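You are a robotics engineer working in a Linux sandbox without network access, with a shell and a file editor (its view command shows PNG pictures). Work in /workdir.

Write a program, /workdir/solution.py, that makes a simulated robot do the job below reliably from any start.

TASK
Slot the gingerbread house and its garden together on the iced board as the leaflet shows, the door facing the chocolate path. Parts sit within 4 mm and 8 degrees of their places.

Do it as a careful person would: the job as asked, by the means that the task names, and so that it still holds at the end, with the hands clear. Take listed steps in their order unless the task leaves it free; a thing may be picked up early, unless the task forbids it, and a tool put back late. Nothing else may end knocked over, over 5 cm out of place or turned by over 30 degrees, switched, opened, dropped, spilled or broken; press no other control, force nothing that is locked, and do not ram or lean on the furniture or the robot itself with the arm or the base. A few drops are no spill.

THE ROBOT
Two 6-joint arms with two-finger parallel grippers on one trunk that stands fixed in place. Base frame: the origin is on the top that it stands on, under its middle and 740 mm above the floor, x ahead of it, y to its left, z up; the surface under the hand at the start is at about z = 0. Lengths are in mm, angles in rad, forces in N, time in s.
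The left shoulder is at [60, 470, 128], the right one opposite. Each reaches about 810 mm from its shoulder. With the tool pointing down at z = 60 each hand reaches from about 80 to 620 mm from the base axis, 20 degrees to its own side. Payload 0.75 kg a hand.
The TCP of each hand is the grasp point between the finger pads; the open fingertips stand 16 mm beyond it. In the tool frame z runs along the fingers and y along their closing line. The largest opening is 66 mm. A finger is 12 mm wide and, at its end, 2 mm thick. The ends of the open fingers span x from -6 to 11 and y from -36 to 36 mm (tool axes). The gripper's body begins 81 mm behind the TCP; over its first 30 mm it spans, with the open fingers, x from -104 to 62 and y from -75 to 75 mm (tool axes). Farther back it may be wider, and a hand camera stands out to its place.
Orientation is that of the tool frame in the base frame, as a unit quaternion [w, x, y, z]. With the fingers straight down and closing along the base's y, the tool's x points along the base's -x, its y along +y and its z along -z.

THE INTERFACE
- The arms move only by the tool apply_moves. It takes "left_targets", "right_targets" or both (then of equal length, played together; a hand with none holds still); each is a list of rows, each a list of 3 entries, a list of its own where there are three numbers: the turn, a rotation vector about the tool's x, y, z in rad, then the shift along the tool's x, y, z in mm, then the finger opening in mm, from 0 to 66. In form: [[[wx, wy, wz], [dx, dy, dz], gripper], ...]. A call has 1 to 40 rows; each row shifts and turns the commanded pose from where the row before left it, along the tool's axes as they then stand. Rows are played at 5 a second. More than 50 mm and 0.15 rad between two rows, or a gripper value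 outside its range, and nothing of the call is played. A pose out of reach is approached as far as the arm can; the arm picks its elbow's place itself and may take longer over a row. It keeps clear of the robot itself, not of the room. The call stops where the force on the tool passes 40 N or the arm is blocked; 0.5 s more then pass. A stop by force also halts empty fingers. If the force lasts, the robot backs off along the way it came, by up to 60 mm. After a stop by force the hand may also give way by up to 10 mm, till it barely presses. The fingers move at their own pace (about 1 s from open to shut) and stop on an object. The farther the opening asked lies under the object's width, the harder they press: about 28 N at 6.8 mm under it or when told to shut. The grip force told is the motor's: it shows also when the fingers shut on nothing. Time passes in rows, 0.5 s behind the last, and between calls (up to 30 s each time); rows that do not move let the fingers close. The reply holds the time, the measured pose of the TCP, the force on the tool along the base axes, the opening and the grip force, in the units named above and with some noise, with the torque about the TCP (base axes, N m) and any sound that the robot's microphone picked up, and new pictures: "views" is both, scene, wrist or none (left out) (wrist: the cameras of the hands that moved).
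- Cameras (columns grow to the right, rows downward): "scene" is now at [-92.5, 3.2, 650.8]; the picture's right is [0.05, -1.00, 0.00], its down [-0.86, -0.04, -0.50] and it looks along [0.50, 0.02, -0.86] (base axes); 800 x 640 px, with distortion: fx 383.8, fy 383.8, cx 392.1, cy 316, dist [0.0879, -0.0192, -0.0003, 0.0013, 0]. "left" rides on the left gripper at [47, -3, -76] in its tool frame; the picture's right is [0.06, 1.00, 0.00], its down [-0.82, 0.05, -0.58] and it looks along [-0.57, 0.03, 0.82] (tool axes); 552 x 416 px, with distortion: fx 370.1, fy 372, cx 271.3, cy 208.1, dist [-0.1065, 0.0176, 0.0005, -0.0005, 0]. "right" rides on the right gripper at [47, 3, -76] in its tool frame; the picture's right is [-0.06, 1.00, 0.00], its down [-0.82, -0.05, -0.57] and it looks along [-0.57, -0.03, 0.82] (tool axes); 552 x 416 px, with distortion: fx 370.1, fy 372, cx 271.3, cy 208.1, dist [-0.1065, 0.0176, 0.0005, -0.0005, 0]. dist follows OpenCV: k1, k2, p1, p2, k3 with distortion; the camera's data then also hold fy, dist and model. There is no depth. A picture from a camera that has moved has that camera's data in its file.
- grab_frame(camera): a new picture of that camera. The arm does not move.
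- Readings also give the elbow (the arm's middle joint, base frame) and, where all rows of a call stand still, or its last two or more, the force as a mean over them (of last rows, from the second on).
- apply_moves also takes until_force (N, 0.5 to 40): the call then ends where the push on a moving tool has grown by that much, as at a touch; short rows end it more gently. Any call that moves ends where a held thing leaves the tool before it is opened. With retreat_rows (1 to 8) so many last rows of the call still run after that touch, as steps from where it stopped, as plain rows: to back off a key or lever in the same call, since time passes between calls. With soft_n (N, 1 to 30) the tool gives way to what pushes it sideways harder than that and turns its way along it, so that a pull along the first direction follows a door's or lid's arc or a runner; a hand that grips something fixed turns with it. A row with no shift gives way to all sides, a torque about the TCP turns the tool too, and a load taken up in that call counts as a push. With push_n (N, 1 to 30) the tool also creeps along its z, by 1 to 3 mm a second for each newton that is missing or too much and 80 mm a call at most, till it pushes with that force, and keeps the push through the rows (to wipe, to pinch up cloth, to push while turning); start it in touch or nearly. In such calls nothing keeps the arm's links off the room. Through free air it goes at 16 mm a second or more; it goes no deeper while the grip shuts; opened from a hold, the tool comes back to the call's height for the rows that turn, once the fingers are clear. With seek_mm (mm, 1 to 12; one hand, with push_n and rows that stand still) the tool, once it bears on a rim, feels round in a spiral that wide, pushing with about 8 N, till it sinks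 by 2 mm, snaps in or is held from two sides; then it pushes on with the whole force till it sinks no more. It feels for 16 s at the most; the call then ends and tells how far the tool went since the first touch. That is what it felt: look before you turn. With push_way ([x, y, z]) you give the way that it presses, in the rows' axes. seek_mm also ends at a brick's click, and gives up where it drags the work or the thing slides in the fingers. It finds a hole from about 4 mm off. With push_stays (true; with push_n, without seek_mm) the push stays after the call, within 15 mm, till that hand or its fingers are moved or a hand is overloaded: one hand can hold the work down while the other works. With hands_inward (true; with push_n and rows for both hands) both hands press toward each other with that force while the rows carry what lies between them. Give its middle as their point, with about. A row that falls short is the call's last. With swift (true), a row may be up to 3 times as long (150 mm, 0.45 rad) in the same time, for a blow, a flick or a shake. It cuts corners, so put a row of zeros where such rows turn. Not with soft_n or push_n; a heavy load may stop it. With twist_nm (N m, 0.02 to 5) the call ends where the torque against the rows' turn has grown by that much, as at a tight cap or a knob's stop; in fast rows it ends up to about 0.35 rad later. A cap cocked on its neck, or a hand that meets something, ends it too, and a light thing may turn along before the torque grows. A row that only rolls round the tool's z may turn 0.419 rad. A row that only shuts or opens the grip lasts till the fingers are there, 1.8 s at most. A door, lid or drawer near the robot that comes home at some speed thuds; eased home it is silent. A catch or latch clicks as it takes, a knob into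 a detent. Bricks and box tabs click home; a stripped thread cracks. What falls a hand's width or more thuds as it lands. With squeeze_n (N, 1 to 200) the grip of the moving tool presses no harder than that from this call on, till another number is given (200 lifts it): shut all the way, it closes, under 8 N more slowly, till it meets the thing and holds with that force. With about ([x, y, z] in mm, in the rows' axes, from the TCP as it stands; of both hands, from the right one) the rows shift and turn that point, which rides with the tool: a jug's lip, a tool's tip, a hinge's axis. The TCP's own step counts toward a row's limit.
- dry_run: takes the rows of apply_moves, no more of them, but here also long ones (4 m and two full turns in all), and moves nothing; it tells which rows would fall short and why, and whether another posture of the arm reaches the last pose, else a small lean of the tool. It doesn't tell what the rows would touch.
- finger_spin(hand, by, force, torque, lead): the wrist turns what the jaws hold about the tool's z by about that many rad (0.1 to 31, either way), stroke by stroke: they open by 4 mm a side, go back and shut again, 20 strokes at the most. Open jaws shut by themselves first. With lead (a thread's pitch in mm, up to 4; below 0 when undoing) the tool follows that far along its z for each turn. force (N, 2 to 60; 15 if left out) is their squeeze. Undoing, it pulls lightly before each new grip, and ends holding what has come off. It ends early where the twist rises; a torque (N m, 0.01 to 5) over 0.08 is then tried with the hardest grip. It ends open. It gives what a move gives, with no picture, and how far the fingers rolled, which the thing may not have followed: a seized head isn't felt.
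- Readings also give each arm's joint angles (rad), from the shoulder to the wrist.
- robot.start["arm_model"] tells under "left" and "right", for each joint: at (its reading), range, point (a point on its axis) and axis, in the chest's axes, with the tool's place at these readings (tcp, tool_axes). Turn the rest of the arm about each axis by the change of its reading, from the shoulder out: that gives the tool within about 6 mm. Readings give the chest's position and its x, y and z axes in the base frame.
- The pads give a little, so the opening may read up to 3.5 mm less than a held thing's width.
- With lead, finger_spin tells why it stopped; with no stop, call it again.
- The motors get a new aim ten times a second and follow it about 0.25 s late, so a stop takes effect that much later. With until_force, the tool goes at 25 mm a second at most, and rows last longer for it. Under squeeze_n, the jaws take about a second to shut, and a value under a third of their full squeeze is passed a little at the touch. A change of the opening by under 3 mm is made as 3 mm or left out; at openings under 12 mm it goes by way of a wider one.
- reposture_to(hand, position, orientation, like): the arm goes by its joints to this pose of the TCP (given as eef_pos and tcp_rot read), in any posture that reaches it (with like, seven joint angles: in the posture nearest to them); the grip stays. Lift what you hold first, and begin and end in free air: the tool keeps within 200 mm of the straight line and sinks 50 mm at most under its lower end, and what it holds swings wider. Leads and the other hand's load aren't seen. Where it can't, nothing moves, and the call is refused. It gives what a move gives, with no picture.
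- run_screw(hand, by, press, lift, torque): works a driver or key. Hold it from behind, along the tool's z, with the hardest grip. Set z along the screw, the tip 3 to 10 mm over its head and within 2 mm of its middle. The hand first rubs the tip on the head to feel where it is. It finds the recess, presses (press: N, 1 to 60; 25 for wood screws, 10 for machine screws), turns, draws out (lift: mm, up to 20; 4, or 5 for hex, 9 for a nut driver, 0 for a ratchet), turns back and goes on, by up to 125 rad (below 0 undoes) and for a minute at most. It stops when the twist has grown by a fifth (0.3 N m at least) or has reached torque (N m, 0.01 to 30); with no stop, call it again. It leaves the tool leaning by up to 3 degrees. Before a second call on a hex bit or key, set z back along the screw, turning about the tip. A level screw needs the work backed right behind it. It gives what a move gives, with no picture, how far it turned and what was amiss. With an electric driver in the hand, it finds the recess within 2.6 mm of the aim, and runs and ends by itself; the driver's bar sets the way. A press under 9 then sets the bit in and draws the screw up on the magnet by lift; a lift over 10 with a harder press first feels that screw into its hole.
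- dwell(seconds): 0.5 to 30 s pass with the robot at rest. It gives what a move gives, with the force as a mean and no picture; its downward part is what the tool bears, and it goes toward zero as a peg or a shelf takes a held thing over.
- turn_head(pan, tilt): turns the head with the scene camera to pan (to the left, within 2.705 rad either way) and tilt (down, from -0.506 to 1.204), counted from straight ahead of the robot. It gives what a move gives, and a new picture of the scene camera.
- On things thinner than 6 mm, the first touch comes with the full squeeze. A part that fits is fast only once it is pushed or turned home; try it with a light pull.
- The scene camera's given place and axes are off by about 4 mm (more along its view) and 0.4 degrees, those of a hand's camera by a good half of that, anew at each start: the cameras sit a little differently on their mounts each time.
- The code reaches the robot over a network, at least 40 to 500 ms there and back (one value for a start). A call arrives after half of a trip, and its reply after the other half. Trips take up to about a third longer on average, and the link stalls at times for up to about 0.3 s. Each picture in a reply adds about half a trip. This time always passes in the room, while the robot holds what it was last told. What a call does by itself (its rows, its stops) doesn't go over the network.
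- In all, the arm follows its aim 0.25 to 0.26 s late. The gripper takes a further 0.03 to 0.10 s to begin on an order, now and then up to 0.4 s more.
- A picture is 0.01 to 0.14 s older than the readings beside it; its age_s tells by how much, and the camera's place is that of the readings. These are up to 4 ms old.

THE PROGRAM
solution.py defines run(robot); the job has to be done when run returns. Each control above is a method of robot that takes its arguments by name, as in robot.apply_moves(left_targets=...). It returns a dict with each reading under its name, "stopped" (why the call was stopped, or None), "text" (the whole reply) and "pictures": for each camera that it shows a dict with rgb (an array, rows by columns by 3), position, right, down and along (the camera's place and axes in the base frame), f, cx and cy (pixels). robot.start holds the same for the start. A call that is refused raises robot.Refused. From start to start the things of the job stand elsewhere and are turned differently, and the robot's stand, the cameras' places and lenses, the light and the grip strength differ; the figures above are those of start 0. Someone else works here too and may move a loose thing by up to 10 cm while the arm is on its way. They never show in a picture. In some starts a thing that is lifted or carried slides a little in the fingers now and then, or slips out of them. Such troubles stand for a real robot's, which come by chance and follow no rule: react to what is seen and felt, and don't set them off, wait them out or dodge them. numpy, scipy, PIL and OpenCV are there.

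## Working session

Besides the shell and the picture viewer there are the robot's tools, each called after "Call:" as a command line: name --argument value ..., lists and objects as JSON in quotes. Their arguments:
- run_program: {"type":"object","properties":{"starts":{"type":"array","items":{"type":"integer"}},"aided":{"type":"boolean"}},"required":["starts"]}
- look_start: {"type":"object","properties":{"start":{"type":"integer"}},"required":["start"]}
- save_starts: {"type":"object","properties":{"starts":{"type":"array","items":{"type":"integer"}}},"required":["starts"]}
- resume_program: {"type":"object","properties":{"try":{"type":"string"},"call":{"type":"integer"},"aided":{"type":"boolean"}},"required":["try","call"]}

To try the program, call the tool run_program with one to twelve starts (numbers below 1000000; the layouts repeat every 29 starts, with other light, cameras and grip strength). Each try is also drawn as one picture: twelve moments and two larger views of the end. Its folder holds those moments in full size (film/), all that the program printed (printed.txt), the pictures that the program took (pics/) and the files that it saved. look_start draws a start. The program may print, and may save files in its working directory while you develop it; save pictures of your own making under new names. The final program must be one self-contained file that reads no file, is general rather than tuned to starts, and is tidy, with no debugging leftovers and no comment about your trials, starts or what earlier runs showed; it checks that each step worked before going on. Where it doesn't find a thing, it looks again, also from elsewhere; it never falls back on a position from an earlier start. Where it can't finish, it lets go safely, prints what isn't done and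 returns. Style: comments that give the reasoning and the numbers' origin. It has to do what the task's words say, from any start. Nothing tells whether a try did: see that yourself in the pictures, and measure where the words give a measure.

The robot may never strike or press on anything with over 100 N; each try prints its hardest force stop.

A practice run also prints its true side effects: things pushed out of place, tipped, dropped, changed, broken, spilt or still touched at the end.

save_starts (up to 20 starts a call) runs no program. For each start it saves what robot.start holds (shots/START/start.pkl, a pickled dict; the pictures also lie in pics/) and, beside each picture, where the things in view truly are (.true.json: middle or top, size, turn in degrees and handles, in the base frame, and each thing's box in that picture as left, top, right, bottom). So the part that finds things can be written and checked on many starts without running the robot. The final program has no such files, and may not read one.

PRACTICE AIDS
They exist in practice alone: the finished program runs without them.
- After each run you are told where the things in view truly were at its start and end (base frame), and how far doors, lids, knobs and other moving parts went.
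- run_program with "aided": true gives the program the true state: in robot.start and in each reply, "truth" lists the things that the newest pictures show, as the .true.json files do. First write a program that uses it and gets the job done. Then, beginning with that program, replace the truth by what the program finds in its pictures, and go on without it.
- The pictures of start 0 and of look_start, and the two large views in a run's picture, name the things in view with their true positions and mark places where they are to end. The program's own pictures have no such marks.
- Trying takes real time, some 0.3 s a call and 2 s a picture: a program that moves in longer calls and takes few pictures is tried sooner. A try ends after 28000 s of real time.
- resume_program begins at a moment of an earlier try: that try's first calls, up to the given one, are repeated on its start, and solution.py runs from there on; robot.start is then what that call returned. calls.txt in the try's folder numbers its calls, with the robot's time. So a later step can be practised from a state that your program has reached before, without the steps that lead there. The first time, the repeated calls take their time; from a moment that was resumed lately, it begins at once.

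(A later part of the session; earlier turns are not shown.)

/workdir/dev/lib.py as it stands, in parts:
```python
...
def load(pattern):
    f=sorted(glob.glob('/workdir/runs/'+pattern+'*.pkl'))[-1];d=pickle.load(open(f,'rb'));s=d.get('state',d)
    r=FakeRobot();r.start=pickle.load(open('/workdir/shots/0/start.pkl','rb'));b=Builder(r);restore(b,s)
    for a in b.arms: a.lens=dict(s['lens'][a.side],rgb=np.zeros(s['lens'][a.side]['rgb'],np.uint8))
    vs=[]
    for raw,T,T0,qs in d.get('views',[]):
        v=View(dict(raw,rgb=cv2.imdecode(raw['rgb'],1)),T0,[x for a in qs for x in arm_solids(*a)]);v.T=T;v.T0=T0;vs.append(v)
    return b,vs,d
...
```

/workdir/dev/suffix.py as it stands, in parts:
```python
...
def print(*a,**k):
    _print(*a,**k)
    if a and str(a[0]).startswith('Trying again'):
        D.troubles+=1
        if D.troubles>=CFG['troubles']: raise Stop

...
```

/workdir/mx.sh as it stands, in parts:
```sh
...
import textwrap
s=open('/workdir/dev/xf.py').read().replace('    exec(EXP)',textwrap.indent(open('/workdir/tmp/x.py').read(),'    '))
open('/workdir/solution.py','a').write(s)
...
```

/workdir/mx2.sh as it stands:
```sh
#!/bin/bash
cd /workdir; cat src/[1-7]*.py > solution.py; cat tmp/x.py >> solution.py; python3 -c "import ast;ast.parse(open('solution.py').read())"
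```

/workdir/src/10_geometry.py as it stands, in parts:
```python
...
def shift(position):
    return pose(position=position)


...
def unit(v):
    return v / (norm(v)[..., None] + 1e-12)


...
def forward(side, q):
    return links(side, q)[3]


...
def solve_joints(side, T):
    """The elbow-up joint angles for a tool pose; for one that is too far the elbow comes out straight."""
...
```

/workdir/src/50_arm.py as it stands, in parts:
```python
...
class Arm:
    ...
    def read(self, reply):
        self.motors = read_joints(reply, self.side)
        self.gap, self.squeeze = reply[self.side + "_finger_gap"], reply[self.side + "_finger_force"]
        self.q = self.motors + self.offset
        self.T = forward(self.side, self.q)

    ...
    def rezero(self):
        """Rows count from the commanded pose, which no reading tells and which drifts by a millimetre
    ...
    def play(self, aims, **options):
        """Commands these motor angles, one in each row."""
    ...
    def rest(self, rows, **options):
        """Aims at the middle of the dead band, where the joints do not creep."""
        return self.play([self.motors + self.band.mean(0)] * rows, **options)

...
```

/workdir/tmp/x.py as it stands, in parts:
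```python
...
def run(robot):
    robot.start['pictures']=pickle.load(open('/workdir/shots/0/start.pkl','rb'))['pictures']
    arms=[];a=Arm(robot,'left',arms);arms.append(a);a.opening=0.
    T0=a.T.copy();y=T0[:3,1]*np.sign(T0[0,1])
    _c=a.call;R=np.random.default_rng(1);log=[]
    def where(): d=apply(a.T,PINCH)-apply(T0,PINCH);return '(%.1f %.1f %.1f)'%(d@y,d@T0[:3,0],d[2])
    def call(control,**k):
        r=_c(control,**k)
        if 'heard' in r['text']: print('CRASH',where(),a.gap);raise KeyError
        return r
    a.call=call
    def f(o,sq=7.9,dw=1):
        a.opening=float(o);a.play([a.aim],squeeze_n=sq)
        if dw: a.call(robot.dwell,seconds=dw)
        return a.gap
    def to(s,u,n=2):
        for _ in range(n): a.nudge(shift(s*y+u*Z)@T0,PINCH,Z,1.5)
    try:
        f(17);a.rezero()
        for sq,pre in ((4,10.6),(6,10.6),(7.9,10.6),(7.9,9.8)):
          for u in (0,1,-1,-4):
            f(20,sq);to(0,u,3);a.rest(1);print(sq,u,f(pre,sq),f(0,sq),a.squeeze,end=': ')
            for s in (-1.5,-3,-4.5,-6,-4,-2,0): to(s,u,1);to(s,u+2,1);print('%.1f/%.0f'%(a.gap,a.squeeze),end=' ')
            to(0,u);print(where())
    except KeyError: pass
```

```bash
cd /workdir && ./py - <<'E'
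import pickle,numpy as np
L=pickle.load(open('runs/067_start7/log.pkl','rb'))
R=np.random.default_rng(1);W=[]
for i in range(140): w=R.uniform(15,19);p=R.uniform(9.6,12.2);W.append(w)
for sq in (2,4,6,7.9):
    print(sq,' | '.join('%.1f %.1f>%.1f>%.1f/%.0f'%(l[4],w,l[1],l[3],l[2]) for l,w in sorted(zip(L,W),key=lambda x:x[0][4]) if l[0]==sq))
E
sed -n 1,400p runs/067_start7/calls.txt | sed -n 330,352p | tr '\n' ';'
```

```text
2 9.7 17.2>10.6>6.7/4 | 9.8 18.3>9.8>6.4/4 | 9.8 15.1>9.6>6.6/4 | 10.1 15.1>14.1>6.7/2 | 10.2 17.6>11.0>6.7/3 | 10.3 18.1>10.2>6.6/4 | 10.3 18.3>11.2>6.7/2 | 10.4 15.1>11.4>6.4/4 | 10.4 16.1>10.2>6.6/4 | 10.4 16.5>10.4>6.6/4 | 10.5 18.2>11.2>6.7/2 | 10.5 15.5>10.6>6.4/4 | 10.6 17.2>10.2>6.6/4 | 10.6 15.5>10.1>6.6/5 | 10.7 18.6>11.2>6.7/1 | 10.9 15.1>11.2>6.4/5 | 11.2 15.4>11.2>6.6/3 | 11.3 18.0>11.4>6.6/4 | 11.5 15.6>12.2>6.6/4 | 11.5 18.8>12.3>6.6/4 | 11.6 16.5>12.2>6.6/4 | 11.6 16.0>12.3>6.6/4 | 11.6 17.5>10.2>6.6/4 | 11.6 17.0>10.2>6.4/4 | 11.7 15.6>12.2>6.6/4 | 11.8 17.3>10.2>6.6/4 | 11.8 16.2>12.2>6.6/4 | 11.8 17.6>10.4>6.6/5 | 11.8 18.4>11.4>6.6/4 | 11.9 16.4>12.3>6.6/4 | 12.0 17.4>10.2>6.6/4 | 12.1 17.0>12.8>6.6/21 | 12.1 16.8>10.2>6.4/4 | 12.1 16.6>12.5>6.6/4 | 12.2 15.8>11.4>6.4/5
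4 9.7 17.4>10.7>6.2/6 | 9.7 17.4>10.6>6.4/5 | 9.8 16.7>9.0>6.4/4 | 9.9 17.8>10.6>6.4/4 | 9.9 16.1>9.0>6.4/5 | 10.1 17.8>10.6>6.4/5 | 10.1 17.2>9.4>6.2/6 | 10.2 18.1>10.7>6.6/3 | 10.3 17.4>10.6>6.6/4 | 10.3 19.0>9.0>6.4/5 | 10.3 15.8>9.1>6.1/13 | 10.3 17.2>10.6>6.6/4 | 10.3 18.9>9.9>6.4/5 | 10.5 18.0>11.4>6.4/6 | 10.5 17.9>10.6>6.4/5 | 10.7 15.9>10.9>6.6/3 | 10.8 15.1>11.5>6.4/5 | 10.8 18.5>11.5>6.4/5 | 10.9 17.8>10.6>6.4/4 | 11.0 18.0>10.7>6.7/4 | 11.1 17.7>10.9>6.6/3 | 11.1 16.3>11.5>6.2/5 | 11.2 15.4>11.4>6.2/6 | 11.2 18.2>11.5>6.4/5 | 11.3 15.9>11.8>6.2/6 | 11.4 17.5>11.5>6.4/6 | 11.5 16.5>11.8>6.4/5 | 11.5 15.5>11.5>6.2/6 | 11.6 16.2>12.5>6.6/2 | 11.6 17.7>10.6>6.4/4 | 11.7 18.8>11.4>6.4/6 | 12.0 17.5>13.4>6.4/4 | 12.1 15.6>11.5>6.6/23 | 12.1 15.3>11.5>6.2/6 | 12.1 15.4>11.4>6.2/5
6 9.6 16.6>9.0>6.2/7 | 9.6 16.1>8.6>6.2/8 | 9.8 18.3>9.1>6.2/7 | 10.0 17.1>9.1>6.1/12 | 10.1 15.2>8.8>6.2/8 | 10.2 19.0>12.3>6.2/9 | 10.3 16.0>10.2>6.2/6 | 10.3 18.0>11.0>6.2/9 | 10.4 17.1>10.4>6.4/6 | 10.5 18.0>11.4>6.2/9 | 10.6 16.8>9.9>6.2/8 | 10.6 17.6>10.4>6.4/5 | 10.6 15.8>10.2>6.4/6 | 10.7 16.5>12.5>6.2/8 | 10.7 16.2>10.6>7.0/7 | 10.7 17.6>11.4>6.2/9 | 10.8 18.0>10.9>6.2/9 | 10.8 16.5>10.9>6.2/9 | 10.9 15.3>11.4>6.2/8 | 10.9 18.4>11.8>6.2/8 | 11.0 15.2>11.4>6.2/9 | 11.2 18.4>10.9>6.2/9 | 11.2 18.7>11.4>6.2/8 | 11.4 16.7>11.0>6.2/9 | 11.5 18.4>11.4>6.2/8 | 11.6 17.2>11.4>6.2/8 | 11.6 18.9>13.3>6.2/8 | 11.6 16.3>12.6>6.2/11 | 11.7 15.8>11.4>6.2/9 | 11.8 17.7>11.4>6.2/8 | 11.9 16.9>12.5>6.2/7 | 12.0 17.7>13.3>6.2/8 | 12.1 15.6>11.5>6.2/8 | 12.1 18.2>11.4>6.2/9 | 12.1 15.6>11.5>6.2/8
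7.9 9.7 16.3>10.2>6.2/6 | 9.7 18.8>10.2>6.2/6 | 9.8 16.8>10.9>6.4/6 | 9.8 16.0>10.2>6.2/6 | 9.8 15.8>10.2>6.2/7 | 9.9 16.2>10.2>6.4/5 | 9.9 15.5>10.7>6.2/8 | 9.9 17.1>9.8>6.2/10 | 9.9 15.9>10.2>6.2/7 | 10.0 18.3>12.3>6.2/8 | 10.1 15.4>12.2>6.2/8 | 10.2 15.5>10.2>6.2/6 | 10.3 17.4>11.2>6.2/8 | 10.6 15.6>10.7>6.2/9 | 10.6 15.5>13.1>6.2/6 | 10.6 18.9>10.6>6.2/8 | 10.7 18.3>15.4>6.6/18 | 10.7 16.0>10.9>6.2/8 | 10.8 16.2>10.4>6.6/6 | 10.8 17.7>11.4>6.2/8 | 10.9 15.6>10.6>6.2/8 | 10.9 16.5>14.9>6.2/8 | 10.9 15.6>11.5>6.2/8 | 11.0 15.8>12.6>6.2/8 | 11.2 17.1>11.7>6.2/9 | 11.2 18.2>11.7>6.2/9 | 11.2 18.5>11.4>6.2/8 | 11.5 17.6>11.2>6.2/8 | 11.6 17.0>11.2>6.2/8 | 11.6 18.2>12.2>6.2/8 | 11.8 15.9>13.4>6.4/5 | 11.9 18.3>12.8>6.1/10 | 12.0 15.8>13.1>6.2/6 | 12.0 16.6>13.4>6.4/5 | 12.1 16.9>11.4>6.2/8
330 674.2 s apply_moves;331 675.6 s apply_moves;332 676.7 s apply_moves;333 677.7 s apply_moves;334 678.8 s apply_moves;335 680.1 s apply_moves;336 682.0 s dwell;337 683.5 s apply_moves;338 685.4 s dwell;339 686.7 s apply_moves;340 688.3 s apply_moves;341 690.2 s dwell;342 691.6 s apply_moves;343 693.6 s dwell;344 694.8 s apply_moves;345 696.2 s apply_moves;346 698.0 s dwell;347 699.3 s apply_moves;348 701.1 s dwell;349 702.5 s apply_moves;350 703.8 s apply_moves;351 705.6 s dwell;352 706.9 s apply_moves;
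```

```bash
cd /workdir && ./py - <<'E'
s=open('/workdir/tmp/x.py').read()
i=s.index("        f(17);a.rezero()")
s=s[:i]+'''        f(17);a.rezero();sq=2
        for i in range(24):
            u=(1,0,2,-4)[i%4]
            f(17,sq,0);a.rezero();to(0,u,3);a.rest(1)
            for k in range(8):
                g=f(11.2,sq)
                if 10.8<g<11.6: break
                f(17.2+k%3*.5,sq,0)
            print(u,k,g,f(0,sq),a.squeeze,end=': ')
            for s in (-1.5,-3,-4.5,-1): to(s,u,1);to(s,u+2,1);print('%.1f/%.0f'%(a.gap,a.squeeze),end=' ')
            to(0,u,1);print(where())
    except KeyError: pass
'''
open('/workdir/tmp/x.py','w').write(s)
E
./mx2.sh
```

```text
(no output)
```

Call:
resume_program --try "058_start7" --call 986

```text
start 7: the program ran to its end; ended at 1756 s after 12 calls; force stops 0; side effects: gb snowman broken; bit~0/0 is still touched; picture: runs/069_start7/film.png
truly, at the start (base frame, mm): iced house board middle [315.0, -4.0, 13.0], turned -1.0 degrees; gingerbread side wall middle [313.0, 364.0, 54.0], turned -98.0 degrees; door gable middle [363.0, 357.0, 67.0], turned -98.0 degrees; gingerbread roof panel middle [265.0, -325.0, 32.0], turned 0.0 degrees; biscuit tree middle [397.0, 232.0, 56.0], turned -98.0 degrees; biscuit fence middle [415.0, -197.0, 33.0], turned -90.0 degrees; lollipop middle [310.0, -169.0, 45.0], turned -90.0 degrees; gingerbread side wall middle [264.0, 370.0, 54.0], turned -98.0 degrees; window gable middle [412.0, 351.0, 67.0], turned -98.0 degrees; gingerbread roof panel middle [385.0, -325.0, 32.0], turned 0.0 degrees; biscuit tree middle [347.0, 238.0, 56.0], turned -98.0 degrees; biscuit fence middle [365.0, -197.0, 33.0], turned -90.0 degrees; lollipop middle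 [268.0, -135.0, 11.0], turned -119.0 degrees; gingerbread chimney middle [483.0, -150.0, 19.0], turned 9.0 degrees; gingerbread man middle [297.0, 245.0, 54.0], turned -98.0 degrees; biscuit snowman middle [248.0, 251.0, 54.0], turned -98.0 degrees
truly, at the end (base frame, mm): iced house board middle [315.0, -4.0, 13.0], turned -1.0 degrees; gingerbread side wall middle [270.0, 31.0, 60.0], turned -91.0 degrees; door gable middle [314.0, -8.0, 85.0], turned 180.0 degrees; gingerbread roof panel middle [268.0, 31.0, 127.0], turned 179.0 degrees; biscuit tree middle [432.0, 54.0, 62.0], turned -1.0 degrees; biscuit fence middle [414.0, -229.0, 33.0], turned -92.0 degrees; lollipop middle [311.0, -202.0, 45.0], turned -92.0 degrees; gingerbread side wall middle [360.0, 31.0, 60.0], turned 89.0 degrees; window gable middle [315.0, 71.0, 85.0], turned -1.0 degrees; gingerbread roof panel middle [361.0, 31.0, 127.0], turned -1.0 degrees; biscuit tree middle [200.0, 57.0, 62.0], turned 179.0 degrees; biscuit fence middle [364.0, -229.0, 33.0], turned -92.0 degrees; lollipop middle [275.0, -136.0, 5.0], turned -106.0 degrees; gingerbread chimney middle [315.0, 31.0, 165.0], turned 179.0 degrees; gingerbread man middle [298.0, 245.0, 54.0], turned -98.0 degrees; biscuit snowman middle [-14654.0, 14044.0, -60695.0], turned -99.0 degrees
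CRASH (-0.4 -0.4 1.2) 10.2
```

```bash
cd /workdir && ./py - <<'E'
s=open('/workdir/tmp/x.py').read()
i=s.index("        f(17);a.rezero()")
s=s[:i]+'''        f(20);a.rezero();u=-16;to(-4,0,2);to(-4,u,4)
        for cap in (8,7.5,7,6.5,6):
            print(cap,end=': ')
            for w in (11.5,11.5,14,17):
                f(17,200,0);to(-4,u,1);a.rest(1);print(w,f(w,200),f(cap,200),a.squeeze,end=' | ')
            for s in (-7,-4,0,-2,-4): to(s,u,1);to(s,u+2,1);print('%.1f/%.0f'%(a.gap,a.squeeze),end=' ')
            to(-4,u,1);print(where())
    except KeyError: pass
'''
open('/workdir/tmp/x.py','w').write(s)
E
./mx2.sh
```

```text
(no output)
```

Call:
resume_program --try "058_start7" --call 986

```text
start 7: the program ran to its end; ended at 1857 s after 81 calls; force stops 0; side effects: gb snowman broken; bit~0/5 is still touched; picture: runs/070_start7/film.png
truly, at the start (base frame, mm): iced house board middle [315.0, -4.0, 13.0], turned -1.0 degrees; gingerbread side wall middle [313.0, 364.0, 54.0], turned -98.0 degrees; door gable middle [363.0, 357.0, 67.0], turned -98.0 degrees; gingerbread roof panel middle [265.0, -325.0, 32.0], turned 0.0 degrees; biscuit tree middle [397.0, 232.0, 56.0], turned -98.0 degrees; biscuit fence middle [415.0, -197.0, 33.0], turned -90.0 degrees; lollipop middle [310.0, -169.0, 45.0], turned -90.0 degrees; gingerbread side wall middle [264.0, 370.0, 54.0], turned -98.0 degrees; window gable middle [412.0, 351.0, 67.0], turned -98.0 degrees; gingerbread roof panel middle [385.0, -325.0, 32.0], turned 0.0 degrees; biscuit tree middle [347.0, 238.0, 56.0], turned -98.0 degrees; biscuit fence middle [365.0, -197.0, 33.0], turned -90.0 degrees; lollipop middle [268.0, -135.0, 11.0], turned -119.0 degrees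; gingerbread chimney middle [483.0, -150.0, 19.0], turned 9.0 degrees; gingerbread man middle [297.0, 245.0, 54.0], turned -98.0 degrees; biscuit snowman middle [248.0, 251.0, 54.0], turned -98.0 degrees
truly, at the end (base frame, mm): iced house board middle [315.0, -4.0, 13.0], turned -1.0 degrees; gingerbread side wall middle [270.0, 31.0, 60.0], turned -91.0 degrees; door gable middle [314.0, -8.0, 85.0], turned 180.0 degrees; gingerbread roof panel middle [268.0, 31.0, 127.0], turned 179.0 degrees; biscuit tree middle [432.0, 54.0, 62.0], turned -1.0 degrees; biscuit fence middle [414.0, -229.0, 33.0], turned -92.0 degrees; lollipop middle [311.0, -202.0, 45.0], turned -92.0 degrees; gingerbread side wall middle [360.0, 31.0, 60.0], turned 89.0 degrees; window gable middle [315.0, 71.0, 85.0], turned -1.0 degrees; gingerbread roof panel middle [361.0, 31.0, 127.0], turned -1.0 degrees; biscuit tree middle [200.0, 57.0, 62.0], turned 179.0 degrees; biscuit fence middle [364.0, -229.0, 33.0], turned -92.0 degrees; lollipop middle [275.0, -136.0, 5.0], turned -106.0 degrees; gingerbread chimney middle [315.0, 31.0, 165.0], turned 179.0 degrees; gingerbread man middle [296.0, 245.0, 54.0], turned -98.0 degrees; biscuit snowman middle [-14652.0, 14043.0, -60695.0], turned -98.0 degrees
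8: 11.5 11.8 8.0 0.3 | 11.5 11.0 8.2 0.4 | 14 14.1 8.2 0.0 | 17 17.1 8.3 0.1 | 7.0/20 8.0/0 8.3/2 8.2/1 8.0/0 (-3.0 -3.1 -15.4)
7.5: 11.5 11.0 8.3 0.0 | 11.5 11.4 7.8 1.2 | 14 13.9 8.0 0.5 | 17 17.0 7.0 22.7 | 7.4/22 7.4/22 CRASH (0.2 -2.9 -16.3) 9.9
```

```bash
cd /workdir && ./py - <<'E'
s=open('/workdir/tmp/x.py').read()
i=s.index("        f(20);a.rezero()")
s=s[:i]+'''        f(17);a.rezero();sq=7.9
        for pre,cap in ((9.4,0),(9.4,4),(10.2,4.8),(10.2,4),(10.9,4.8),(10.9,4)):
          for u in (1,0,2):
            f(17,sq,0);a.rezero();to(0,u,3);a.rest(1)
            for k in range(10):
                g=f(pre,sq)
                if abs(g-pre)<.35: break
                f(pre+6+k%3*.5-.5,sq,0)
            print(pre,cap,u,k,g,end=' ');print(f(cap,sq),a.squeeze,end=': ')
            for s in (-1.5,-3,-4.5,-1): to(s,u,1);to(s,u+2,1);print('%.1f/%.0f'%(a.gap,a.squeeze),end=' ')
            to(0,u,1);print(where())
    except KeyError: pass
'''
open('/workdir/tmp/x.py','w').write(s)
E
./mx2.sh
```

```text
(no output)
```

Call:
resume_program --try "058_start7" --call 986

```text
start 7: the program ran to its end; ended at 2084 s after 257 calls; force stops 0; side effects: gb snowman broken; bit~0/0 is still touched; picture: runs/071_start7/film.png
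truly, at the start (base frame, mm): iced house board middle [315.0, -4.0, 13.0], turned -1.0 degrees; gingerbread side wall middle [313.0, 364.0, 54.0], turned -98.0 degrees; door gable middle [363.0, 357.0, 67.0], turned -98.0 degrees; gingerbread roof panel middle [265.0, -325.0, 32.0], turned 0.0 degrees; biscuit tree middle [397.0, 232.0, 56.0], turned -98.0 degrees; biscuit fence middle [415.0, -197.0, 33.0], turned -90.0 degrees; lollipop middle [310.0, -169.0, 45.0], turned -90.0 degrees; gingerbread side wall middle [264.0, 370.0, 54.0], turned -98.0 degrees; window gable middle [412.0, 351.0, 67.0], turned -98.0 degrees; gingerbread roof panel middle [385.0, -325.0, 32.0], turned 0.0 degrees; biscuit tree middle [347.0, 238.0, 56.0], turned -98.0 degrees; biscuit fence middle [365.0, -197.0, 33.0], turned -90.0 degrees; lollipop middle [268.0, -135.0, 11.0], turned -119.0 degrees; gingerbread chimney middle [483.0, -150.0, 19.0], turned 9.0 degrees; gingerbread man middle [297.0, 245.0, 54.0], turned -98.0 degrees; biscuit snowman middle [248.0, 251.0, 54.0], turned -98.0 degrees
truly, at the end (base frame, mm): iced house board middle [315.0, -4.0, 13.0], turned -1.0 degrees; gingerbread side wall middle [270.0, 31.0, 60.0], turned -91.0 degrees; door gable middle [314.0, -8.0, 85.0], turned 180.0 degrees; gingerbread roof panel middle [268.0, 31.0, 127.0], turned 179.0 degrees; biscuit tree middle [432.0, 54.0, 62.0], turned -1.0 degrees; biscuit fence middle [414.0, -229.0, 33.0], turned -92.0 degrees; lollipop middle [311.0, -202.0, 45.0], turned -92.0 degrees; gingerbread side wall middle [360.0, 31.0, 60.0], turned 89.0 degrees; window gable middle [315.0, 71.0, 85.0], turned -1.0 degrees; gingerbread roof panel middle [361.0, 31.0, 127.0], turned -1.0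 degrees; biscuit tree middle [200.0, 57.0, 62.0], turned 179.0 degrees; biscuit fence middle [364.0, -229.0, 33.0], turned -92.0 degrees; lollipop middle [275.0, -136.0, 5.0], turned -106.0 degrees; gingerbread chimney middle [315.0, 31.0, 165.0], turned 179.0 degrees; gingerbread man middle [298.0, 245.0, 54.0], turned -97.0 degrees; biscuit snowman middle [-14655.0, 14044.0, -60694.0], turned -99.0 degrees
9.4 0 1 5 9.1 7.4 16.5: 7.2/16 7.0/17 7.0/17 7.2/17 (-0.0 -0.1 2.5)
9.4 0 0 3 9.6 7.7 15.1: 7.7/14 7.7/14 7.7/15 7.7/15 (0.4 -0.3 0.9)
9.4 0 2 8 9.1 7.4 15.5: 7.4/16 7.2/15 7.2/16 7.4/16 (-0.9 -0.2 3.4)
9.4 4 1 1 9.4 7.7 16.7: 7.7/16 7.7/16 7.7/15 7.7/16 (-0.5 -0.3 1.7)
9.4 4 0 2 9.1 7.7 17.2: 7.7/17 7.7/16 7.7/17 7.7/18 (-0.8 -0.4 0.9)
9.4 4 2 5 9.4 7.7 15.0: 7.4/14 7.2/14 7.2/14 7.2/14 (-0.4 -0.5 3.0)
10.2 4.8 1 1 10.2 7.8 10.5: 7.8/10 7.7/10 7.8/10 7.8/10 (-0.6 0.1 1.6)
10.2 4.8 0 4 9.9 7.8 12.2: 7.7/12 7.7/12 7.7/12 7.7/12 (-1.3 -0.9 0.8)
10.2 4.8 2 1 10.2 7.7 9.8: CRASH (-1.6 0.6 3.2) 9.9
```

```bash
cd /workdir && ./py - <<'E'
s=open('/workdir/tmp/x.py').read()
i=s.index("        f(17);a.rezero()")
s=s[:i]+'''        f(17);a.rezero();sq=7.9
        def grip(u,pre=9.4):
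            f(17,sq,0);a.rezero();to(-4,u,3);a.rest(1)
            for k in range(10):
                g=f(pre,sq)
                if abs(g-pre)<.35: break
                f(pre+6+k%3*.5-.5,sq,0)
            print('\\ngrip',u,k,g,f(0,sq),a.squeeze,end=': ')
        def raw(d,n):
            for _ in range(n):
                r=a.play([solve_joints('left',shift(d)@forward('left',a.aim))]);print(where(),'%.1f/%.0f'%(a.gap,a.squeeze),'f%.0f'%(r['left_ft_force']@unit(d)),end=' ')
        grip(-4);raw(-2.5*Z,6)
        for u in (-4,-40):
            grip(u);raw(3*y,6)
            grip(u);raw(3*T0[:3,0],6)
    except KeyError: pass
'''
open('/workdir/tmp/x.py','w').write(s)
E
./mx2.sh
```

```text
(no output)
```

Call:
resume_program --try "058_start7" --call 986

```text
start 7: the program ran to its end; ended at 1892 s after 113 calls; force stops 0; side effects: gb snowman is still touched; picture: runs/072_start7/film.png
truly, at the start (base frame, mm): iced house board middle [315.0, -4.0, 13.0], turned -1.0 degrees; gingerbread side wall middle [313.0, 364.0, 54.0], turned -98.0 degrees; door gable middle [363.0, 357.0, 67.0], turned -98.0 degrees; gingerbread roof panel middle [265.0, -325.0, 32.0], turned 0.0 degrees; biscuit tree middle [397.0, 232.0, 56.0], turned -98.0 degrees; biscuit fence middle [415.0, -197.0, 33.0], turned -90.0 degrees; lollipop middle [310.0, -169.0, 45.0], turned -90.0 degrees; gingerbread side wall middle [264.0, 370.0, 54.0], turned -98.0 degrees; window gable middle [412.0, 351.0, 67.0], turned -98.0 degrees; gingerbread roof panel middle [385.0, -325.0, 32.0], turned 0.0 degrees; biscuit tree middle [347.0, 238.0, 56.0], turned -98.0 degrees; biscuit fence middle [365.0, -197.0, 33.0], turned -90.0 degrees; lollipop middle [268.0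, -135.0, 11.0], turned -119.0 degrees; gingerbread chimney middle [483.0, -150.0, 19.0], turned 9.0 degrees; gingerbread man middle [297.0, 245.0, 54.0], turned -98.0 degrees; biscuit snowman middle [248.0, 251.0, 54.0], turned -98.0 degrees
truly, at the end (base frame, mm): iced house board middle [315.0, -4.0, 13.0], turned -1.0 degrees; gingerbread side wall middle [270.0, 31.0, 60.0], turned -91.0 degrees; door gable middle [314.0, -8.0, 85.0], turned 180.0 degrees; gingerbread roof panel middle [268.0, 31.0, 127.0], turned 179.0 degrees; biscuit tree middle [432.0, 54.0, 62.0], turned -1.0 degrees; biscuit fence middle [414.0, -229.0, 33.0], turned -92.0 degrees; lollipop middle [311.0, -202.0, 45.0], turned -92.0 degrees; gingerbread side wall middle [360.0, 31.0, 60.0], turned 89.0 degrees; window gable middle [315.0, 71.0, 85.0], turned -1.0 degrees; gingerbread roof panel middle [361.0, 31.0, 127.0], turned -1.0 degrees; biscuit tree middle [200.0, 57.0, 62.0], turned 179.0 degrees; biscuit fence middle [364.0, -229.0, 33.0], turned -92.0 degrees; lollipop middle [275.0, -136.0, 5.0], turned -106.0 degrees; gingerbread chimney middle [315.0, 31.0, 165.0], turned 179.0 degrees; gingerbread man middle [299.0, 254.0, 54.0], turned -100.0 degrees; biscuit snowman middle [250.0, 264.0, 54.0], turned -99.0 degrees

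grip -4 5 9.1 7.7 17.8: (-3.0 -1.4 -2.7) 7.7/17 f-6 (-1.9 -2.4 -3.0) 7.7/18 f-15 (-1.6 -2.4 -3.5) 7.8/18 f-17 (-1.3 -2.6 -4.3) 7.8/18 f-18 (-1.4 -3.0 -6.1) 7.8/19 f-18 (-1.4 -3.3 -7.1) 7.8/18 f-19 
grip -4 1 9.1 7.7 17.5: (-2.8 -0.0 -3.8) 7.7/17 f-6 (-0.8 0.2 -2.5) 7.7/18 f-7 (2.8 -0.6 -1.4) 7.7/18 f-9 (4.2 -0.6 -2.0) 7.8/18 f-10 (7.9 -1.1 -1.5) 7.8/18 f-9 (10.6 -1.6 -1.9) 8.0/19 f-10 
grip -4 1 9.4 7.7 15.9: (-2.9 0.6 -3.4) 7.7/16 f-4 (-2.9 3.1 -3.8) 7.7/15 f-8 (-3.2 5.4 -3.4) 7.7/15 f-8 (-3.5 8.8 -3.1) 7.8/15 f-7 (-3.6 10.9 -2.9) 7.7/16 f-8 (-4.1 14.1 -2.4) 7.7/16 f-8 
grip -40 2 9.4 7.2 14.6: (-3.1 -4.6 -40.4) 7.2/15 f-4 (-1.6 -5.0 -39.1) 7.2/15 f-8 (1.7 -5.3 -37.9) 7.2/14 f-9 (3.8 -5.3 -37.5) 7.2/15 f-10 (7.1 -6.1 -38.1) 7.2/15 f-10 (10.0 -6.2 -37.9) 7.2/14 f-10 
grip -40 1 9.4 7.2 14.0: (-3.4 -4.4 -38.5) 7.2/15 f-4 (-4.0 -2.6 -38.9) 7.2/14 f-9 (-4.1 0.3 -38.6) 7.2/14 f-9 (-4.1 3.4 -38.3) 7.2/14 f-9 (-4.6 6.3 -38.2) 7.2/14 f-9 (-5.0 9.4 -38.0) 7.2/14 f-8
```

```bash
cd /workdir && wc -l src/*.py dev/suffix.py && cat mk.sh && cat src/50_arm.py
```

```text
   160 src/10_geometry.py
   311 src/20_shapes.py
    57 src/25_hand.py
   335 src/30_vision.py
   277 src/40_room.py
   182 src/50_arm.py
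   275 src/60_plan.py
   257 src/70_team.py
   378 src/80_job.py
   149 dev/suffix.py
  2381 total
#!/bin/bash
# mk.sh final | mk.sh "python dict updates"
cd /workdir; cat src/[1-8]*.py > solution.py
if [ "$1" != final ]; then sed "s/^#CFG/CFG.update($1)/" dev/suffix.py >> solution.py; fi
python3 -c "import ast;ast.parse(open('solution.py').read())"; wc -l solution.py
# --------------------------------------------------------------------------- moving

SQUEEZE = 7.9       # N; under 8 N the fingers close slowly, and the small biscuits crack at a little over 20
LEVER = np.array([450., 450, 350, 150, 200, 80])        # about how far each joint moves the hand, in mm per rad
BAND_SPREAD = np.array([6, 14, 10, 6, 8, 6]) / 1000     # how much the dead band varies with posture and load


def extent(side, a, b):
    """How far the tool shifts and turns from joint angles a to b, at its fastest rate."""
    T = forward(side, np.linspace(a, b, 9))
    steps = inverse(T[:-1]) @ T[1:]
    return 8 * norm(steps[:, :3, 3]).max(), max(8 * norm(turn_of(steps)).max(), np.abs(b - a).max())


def dead_band(q):
    """By how much a joint's aim has to lead it before it gives way, backward and forward. This is
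    friction as the readings show it, lopsided by the weight that shoulder and elbow carry."""
    reach = UPPER_ARM[0] * np.cos(q[1]) + UPPER_ARM[2] * np.sin(q[1]) + FOREARM * np.sin(q[1] + q[2])
    return np.array([[-3.2, -0.095 * reach, -12.5, -3, -4, -3], [3.2, -3, 0.5, 3, 4.3, 2.5]]) / 1000


class Arm:
    """One arm. Its true joint angles q are the motors' plus offsets that calibration finds."""

    def __init__(self, robot, side, both):
        self.robot, self.side, self.both = robot, side, both
        self.lens = robot.start["pictures"][side]
        self.camera = self.mount = inverse(read_tool(robot.start, side)) @ camera_pose(self.lens)
        self.offset, self.opening = np.zeros(6), 66.0
        self.load = self.grip = None
        self.margin = 35.0      # till it is calibrated, the hand may be 25 mm from where it is read
        self.read(robot.start)
        self.aim, self.band = self.motors, dead_band(self.q)

    def read(self, reply):
        self.motors = read_joints(reply, self.side)
        self.gap, self.squeeze = reply[self.side + "_finger_gap"], reply[self.side + "_finger_force"]
        self.q = self.motors + self.offset
        self.T = forward(self.side, self.q)

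    def solids(self):
        return arm_solids(self.side, self.q, self.gap + 5 * bool(self.load))       # the fingers' roots spread under load

    def clearance(self, q, solids):
        cargo = None if self.load is None else apply(self.load.local, self.load.shape.skin)
        return clearance(self.side, q, self.gap + 2 if self.load else self.opening, solids, cargo)

    def held_by(self):
        """The grip as it has turned out, in an array of one."""
        grips = np.array([self.grip])
        grips["T"], grips["cost"] = inverse(self.load.local), 0
        return grips

    def call(self, control, **arguments):
        try:
            reply = control(**arguments)
        except self.robot.Refused as refusal:
            raise Trouble(f"a move was refused: {refusal}") from refusal
        for arm in self.both:
            arm.read(reply)
        return reply

    def rezero(self):
        """Rows count from the commanded pose, which no reading tells and which drifts by a millimetre
        every few hundred rows. This sets it anew, to where the joints rest; if refused, it stays as it is."""
        aim = self.motors + dead_band(self.q).mean(0)
        T = forward(self.side, aim)
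        x, y, z, w = Rotation.from_matrix(T[:3, :3]).as_quat()
        with contextlib.suppress(Trouble):
            self.call(self.robot.reposture_to, hand=self.side, position=T[:3, 3].tolist(), orientation=[w, x, y, z],
                      like=np.insert(aim * JOINT_SIGN[self.side], 2, 0).tolist())
            self.aim, self.band = aim, dead_band(self.q)

    def play(self, aims, **options):
        """Commands these motor angles, one in each row."""
        for chunk in np.array_split(aims, 1 + (len(aims) - 1) // 40):
            T = forward(self.side, np.vstack([self.aim, chunk]))
            rows = [[turn_of(step).round(8).tolist(), step[:3, 3].round(6).tolist(), self.opening]
                    for step in inverse(T[:-1]) @ T[1:]]
            reply = self.call(self.robot.apply_moves, **{self.side + "_targets": rows}, **options)
            self.aim = chunk[-1]
            if reply["stopped"] or "out of reach" in reply["text"]:
                self.aim = self.motors
                self.rezero()
                raise Trouble(f"the {self.side} arm stopped: {reply['stopped'] or 'out of reach'}")
        return reply

    def rest(self, rows, **options):
        """Aims at the middle of the dead band, where the joints do not creep."""
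        return self.play([self.motors + self.band.mean(0)] * rows, **options)

    def set_opening(self, opening):
        if abs(opening - self.opening) > 0.1:
            self.rest(1)
            self.opening = float(opening)
            self.play([self.aim], squeeze_n=SQUEEZE)
            self.call(self.robot.dwell, seconds=1)

    def grasp(self, width):
        """The fingers close in steps of 3 mm till they press hard enough, and on biscuit one step too many
        doubles the force. So they first stop 1.9 mm short of the part, which may take some tries:
        from there one step barely touches it and the next gives the squeeze."""
        wide = self.opening
        for attempt in range(10):
            self.set_opening(width + 1.9)
            if abs(self.gap - self.opening) < 0.52 or self.squeeze > 3:
                break
            self.set_opening(wide - attempt % 3 * 0.6)
        self.set_opening(0)

    def travel(self, path):
        """Follows straight lines in joint space, at up to 150 mm/s, easing into each corner."""
        aims = []
        for a, b in zip(path, path[1:]):
            distance, turn = extent(self.side, a, b)
            count = int(max(distance / 30, turn / 0.12)) + 3
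            pace = np.minimum(np.minimum(np.arange(count) + 1, count - np.arange(count)), 3)
            forward_share = np.clip(0.5 + (b - a) / 0.04, 0, 1)
            for q in a + np.outer(np.cumsum(pace) / pace.sum(), b - a):
                back, ahead = dead_band(q)
                aims.append(q - self.offset + back + (ahead - back) * forward_share)
        self.play(aims + aims[-1:])
        self.band = dead_band(self.q)

    def miss(self, goal, point):
        return apply(goal, point) - apply(self.T, point)

    def askew(self, goal):
        return norm(turn_of(inverse(self.T) @ goal)) / DEG

    def nudge(self, goal, point, way, play):
        """One small step toward a tool pose. The robot ignores turns under about 0.6 degrees, so while the
        tool is within play degrees, the three big joints alone keep point (tool axes) on its line along way."""
        step = solve_joints(self.side, goal) - self.q
        J = jacobian(self.side, self.q)
        J[:3] += np.cross(J[3:].T, self.T[:3, :3] @ point).T
        if self.askew(goal) < play:
            miss = self.miss(goal, point)
            onward = (miss @ way) * way
            step = np.linalg.solve(J, np.r_[onward, 0, 0, 0])
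            step[:3] += np.linalg.solve(J[:3, :3], miss - onward)
        step /= max(np.abs(step).max() / 0.07, norm(J[:3] @ step) / 15, 1)
        moving, side = np.abs(step) * (norm(J[:3].T) + 60) > 0.3, ((step > 0).astype(int), np.arange(6))
        self.play([self.motors + step * moving + np.where(moving, self.band[side], self.band.mean(0))])
        # The lead that is left over hints at the right one for the next step that way.
        self.band[side] += 0.4 * moving * (self.aim - self.motors - self.band[side])
        self.band = np.clip(self.band, dead_band(self.q) - BAND_SPREAD, dead_band(self.q) + BAND_SPREAD)

    def settle(self, goal, point, way):
        """Brings point near to its goal, above all across way, the direction in which it will go on."""
        if norm(self.miss(goal, point)) > 10 or self.askew(goal) > 3:
            self.travel([self.q, solve_joints(self.side, goal)])
        self.rezero()
        for _ in range(6):
            miss = self.miss(goal, point)
            if norm(np.cross(miss, way)) < 1.5 and abs(miss @ way) < 3 and self.askew(goal) < 1.2:
                break
            self.nudge(goal, point, way, 0.7)

    def slide(self, goal, point, way, pace, entry=np.inf):
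        """Goes along way to goal in steps of pace mm, keeping point on its line, and tells how far short it ended.
        Something has to find its way in entry mm before the goal, so it waits there till it is lined up.
        The arm yields about 3.6 N a mm; giving up after three steps in vain limits the push to some 15 N."""
        stalls = waits = 0
        for _ in range(int(2 * abs(self.miss(goal, point) @ way) / pace) + 20):
            miss = self.miss(goal, point)
            left = miss @ way
            if left < 0.6 or stalls == 3:
                break
            step = min(left, max(left / 3, 2.0), 2.0 if stalls else pace)
            if left > entry and left - step < entry + 2.5:
                lined_up = norm(np.cross(miss, way)) < 0.6 + 0.08 * waits and self.askew(goal) < 1 + 0.1 * waits
                step = min(left, 4.5) if lined_up and left < entry + 4.5 else left - entry - 2.5
                waits += 1
            self.nudge(shift((step - left) * way) @ goal, point, way, 0.7 if left > entry else 1.5)
            made = left - self.miss(goal, point) @ way
            stalls = (stalls + 1) * (made < 0.3 * step and (step >= 2 or left < entry))
        if stalls:
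            self.band = dead_band(self.q)
        return self.miss(goal, point) @ way
```

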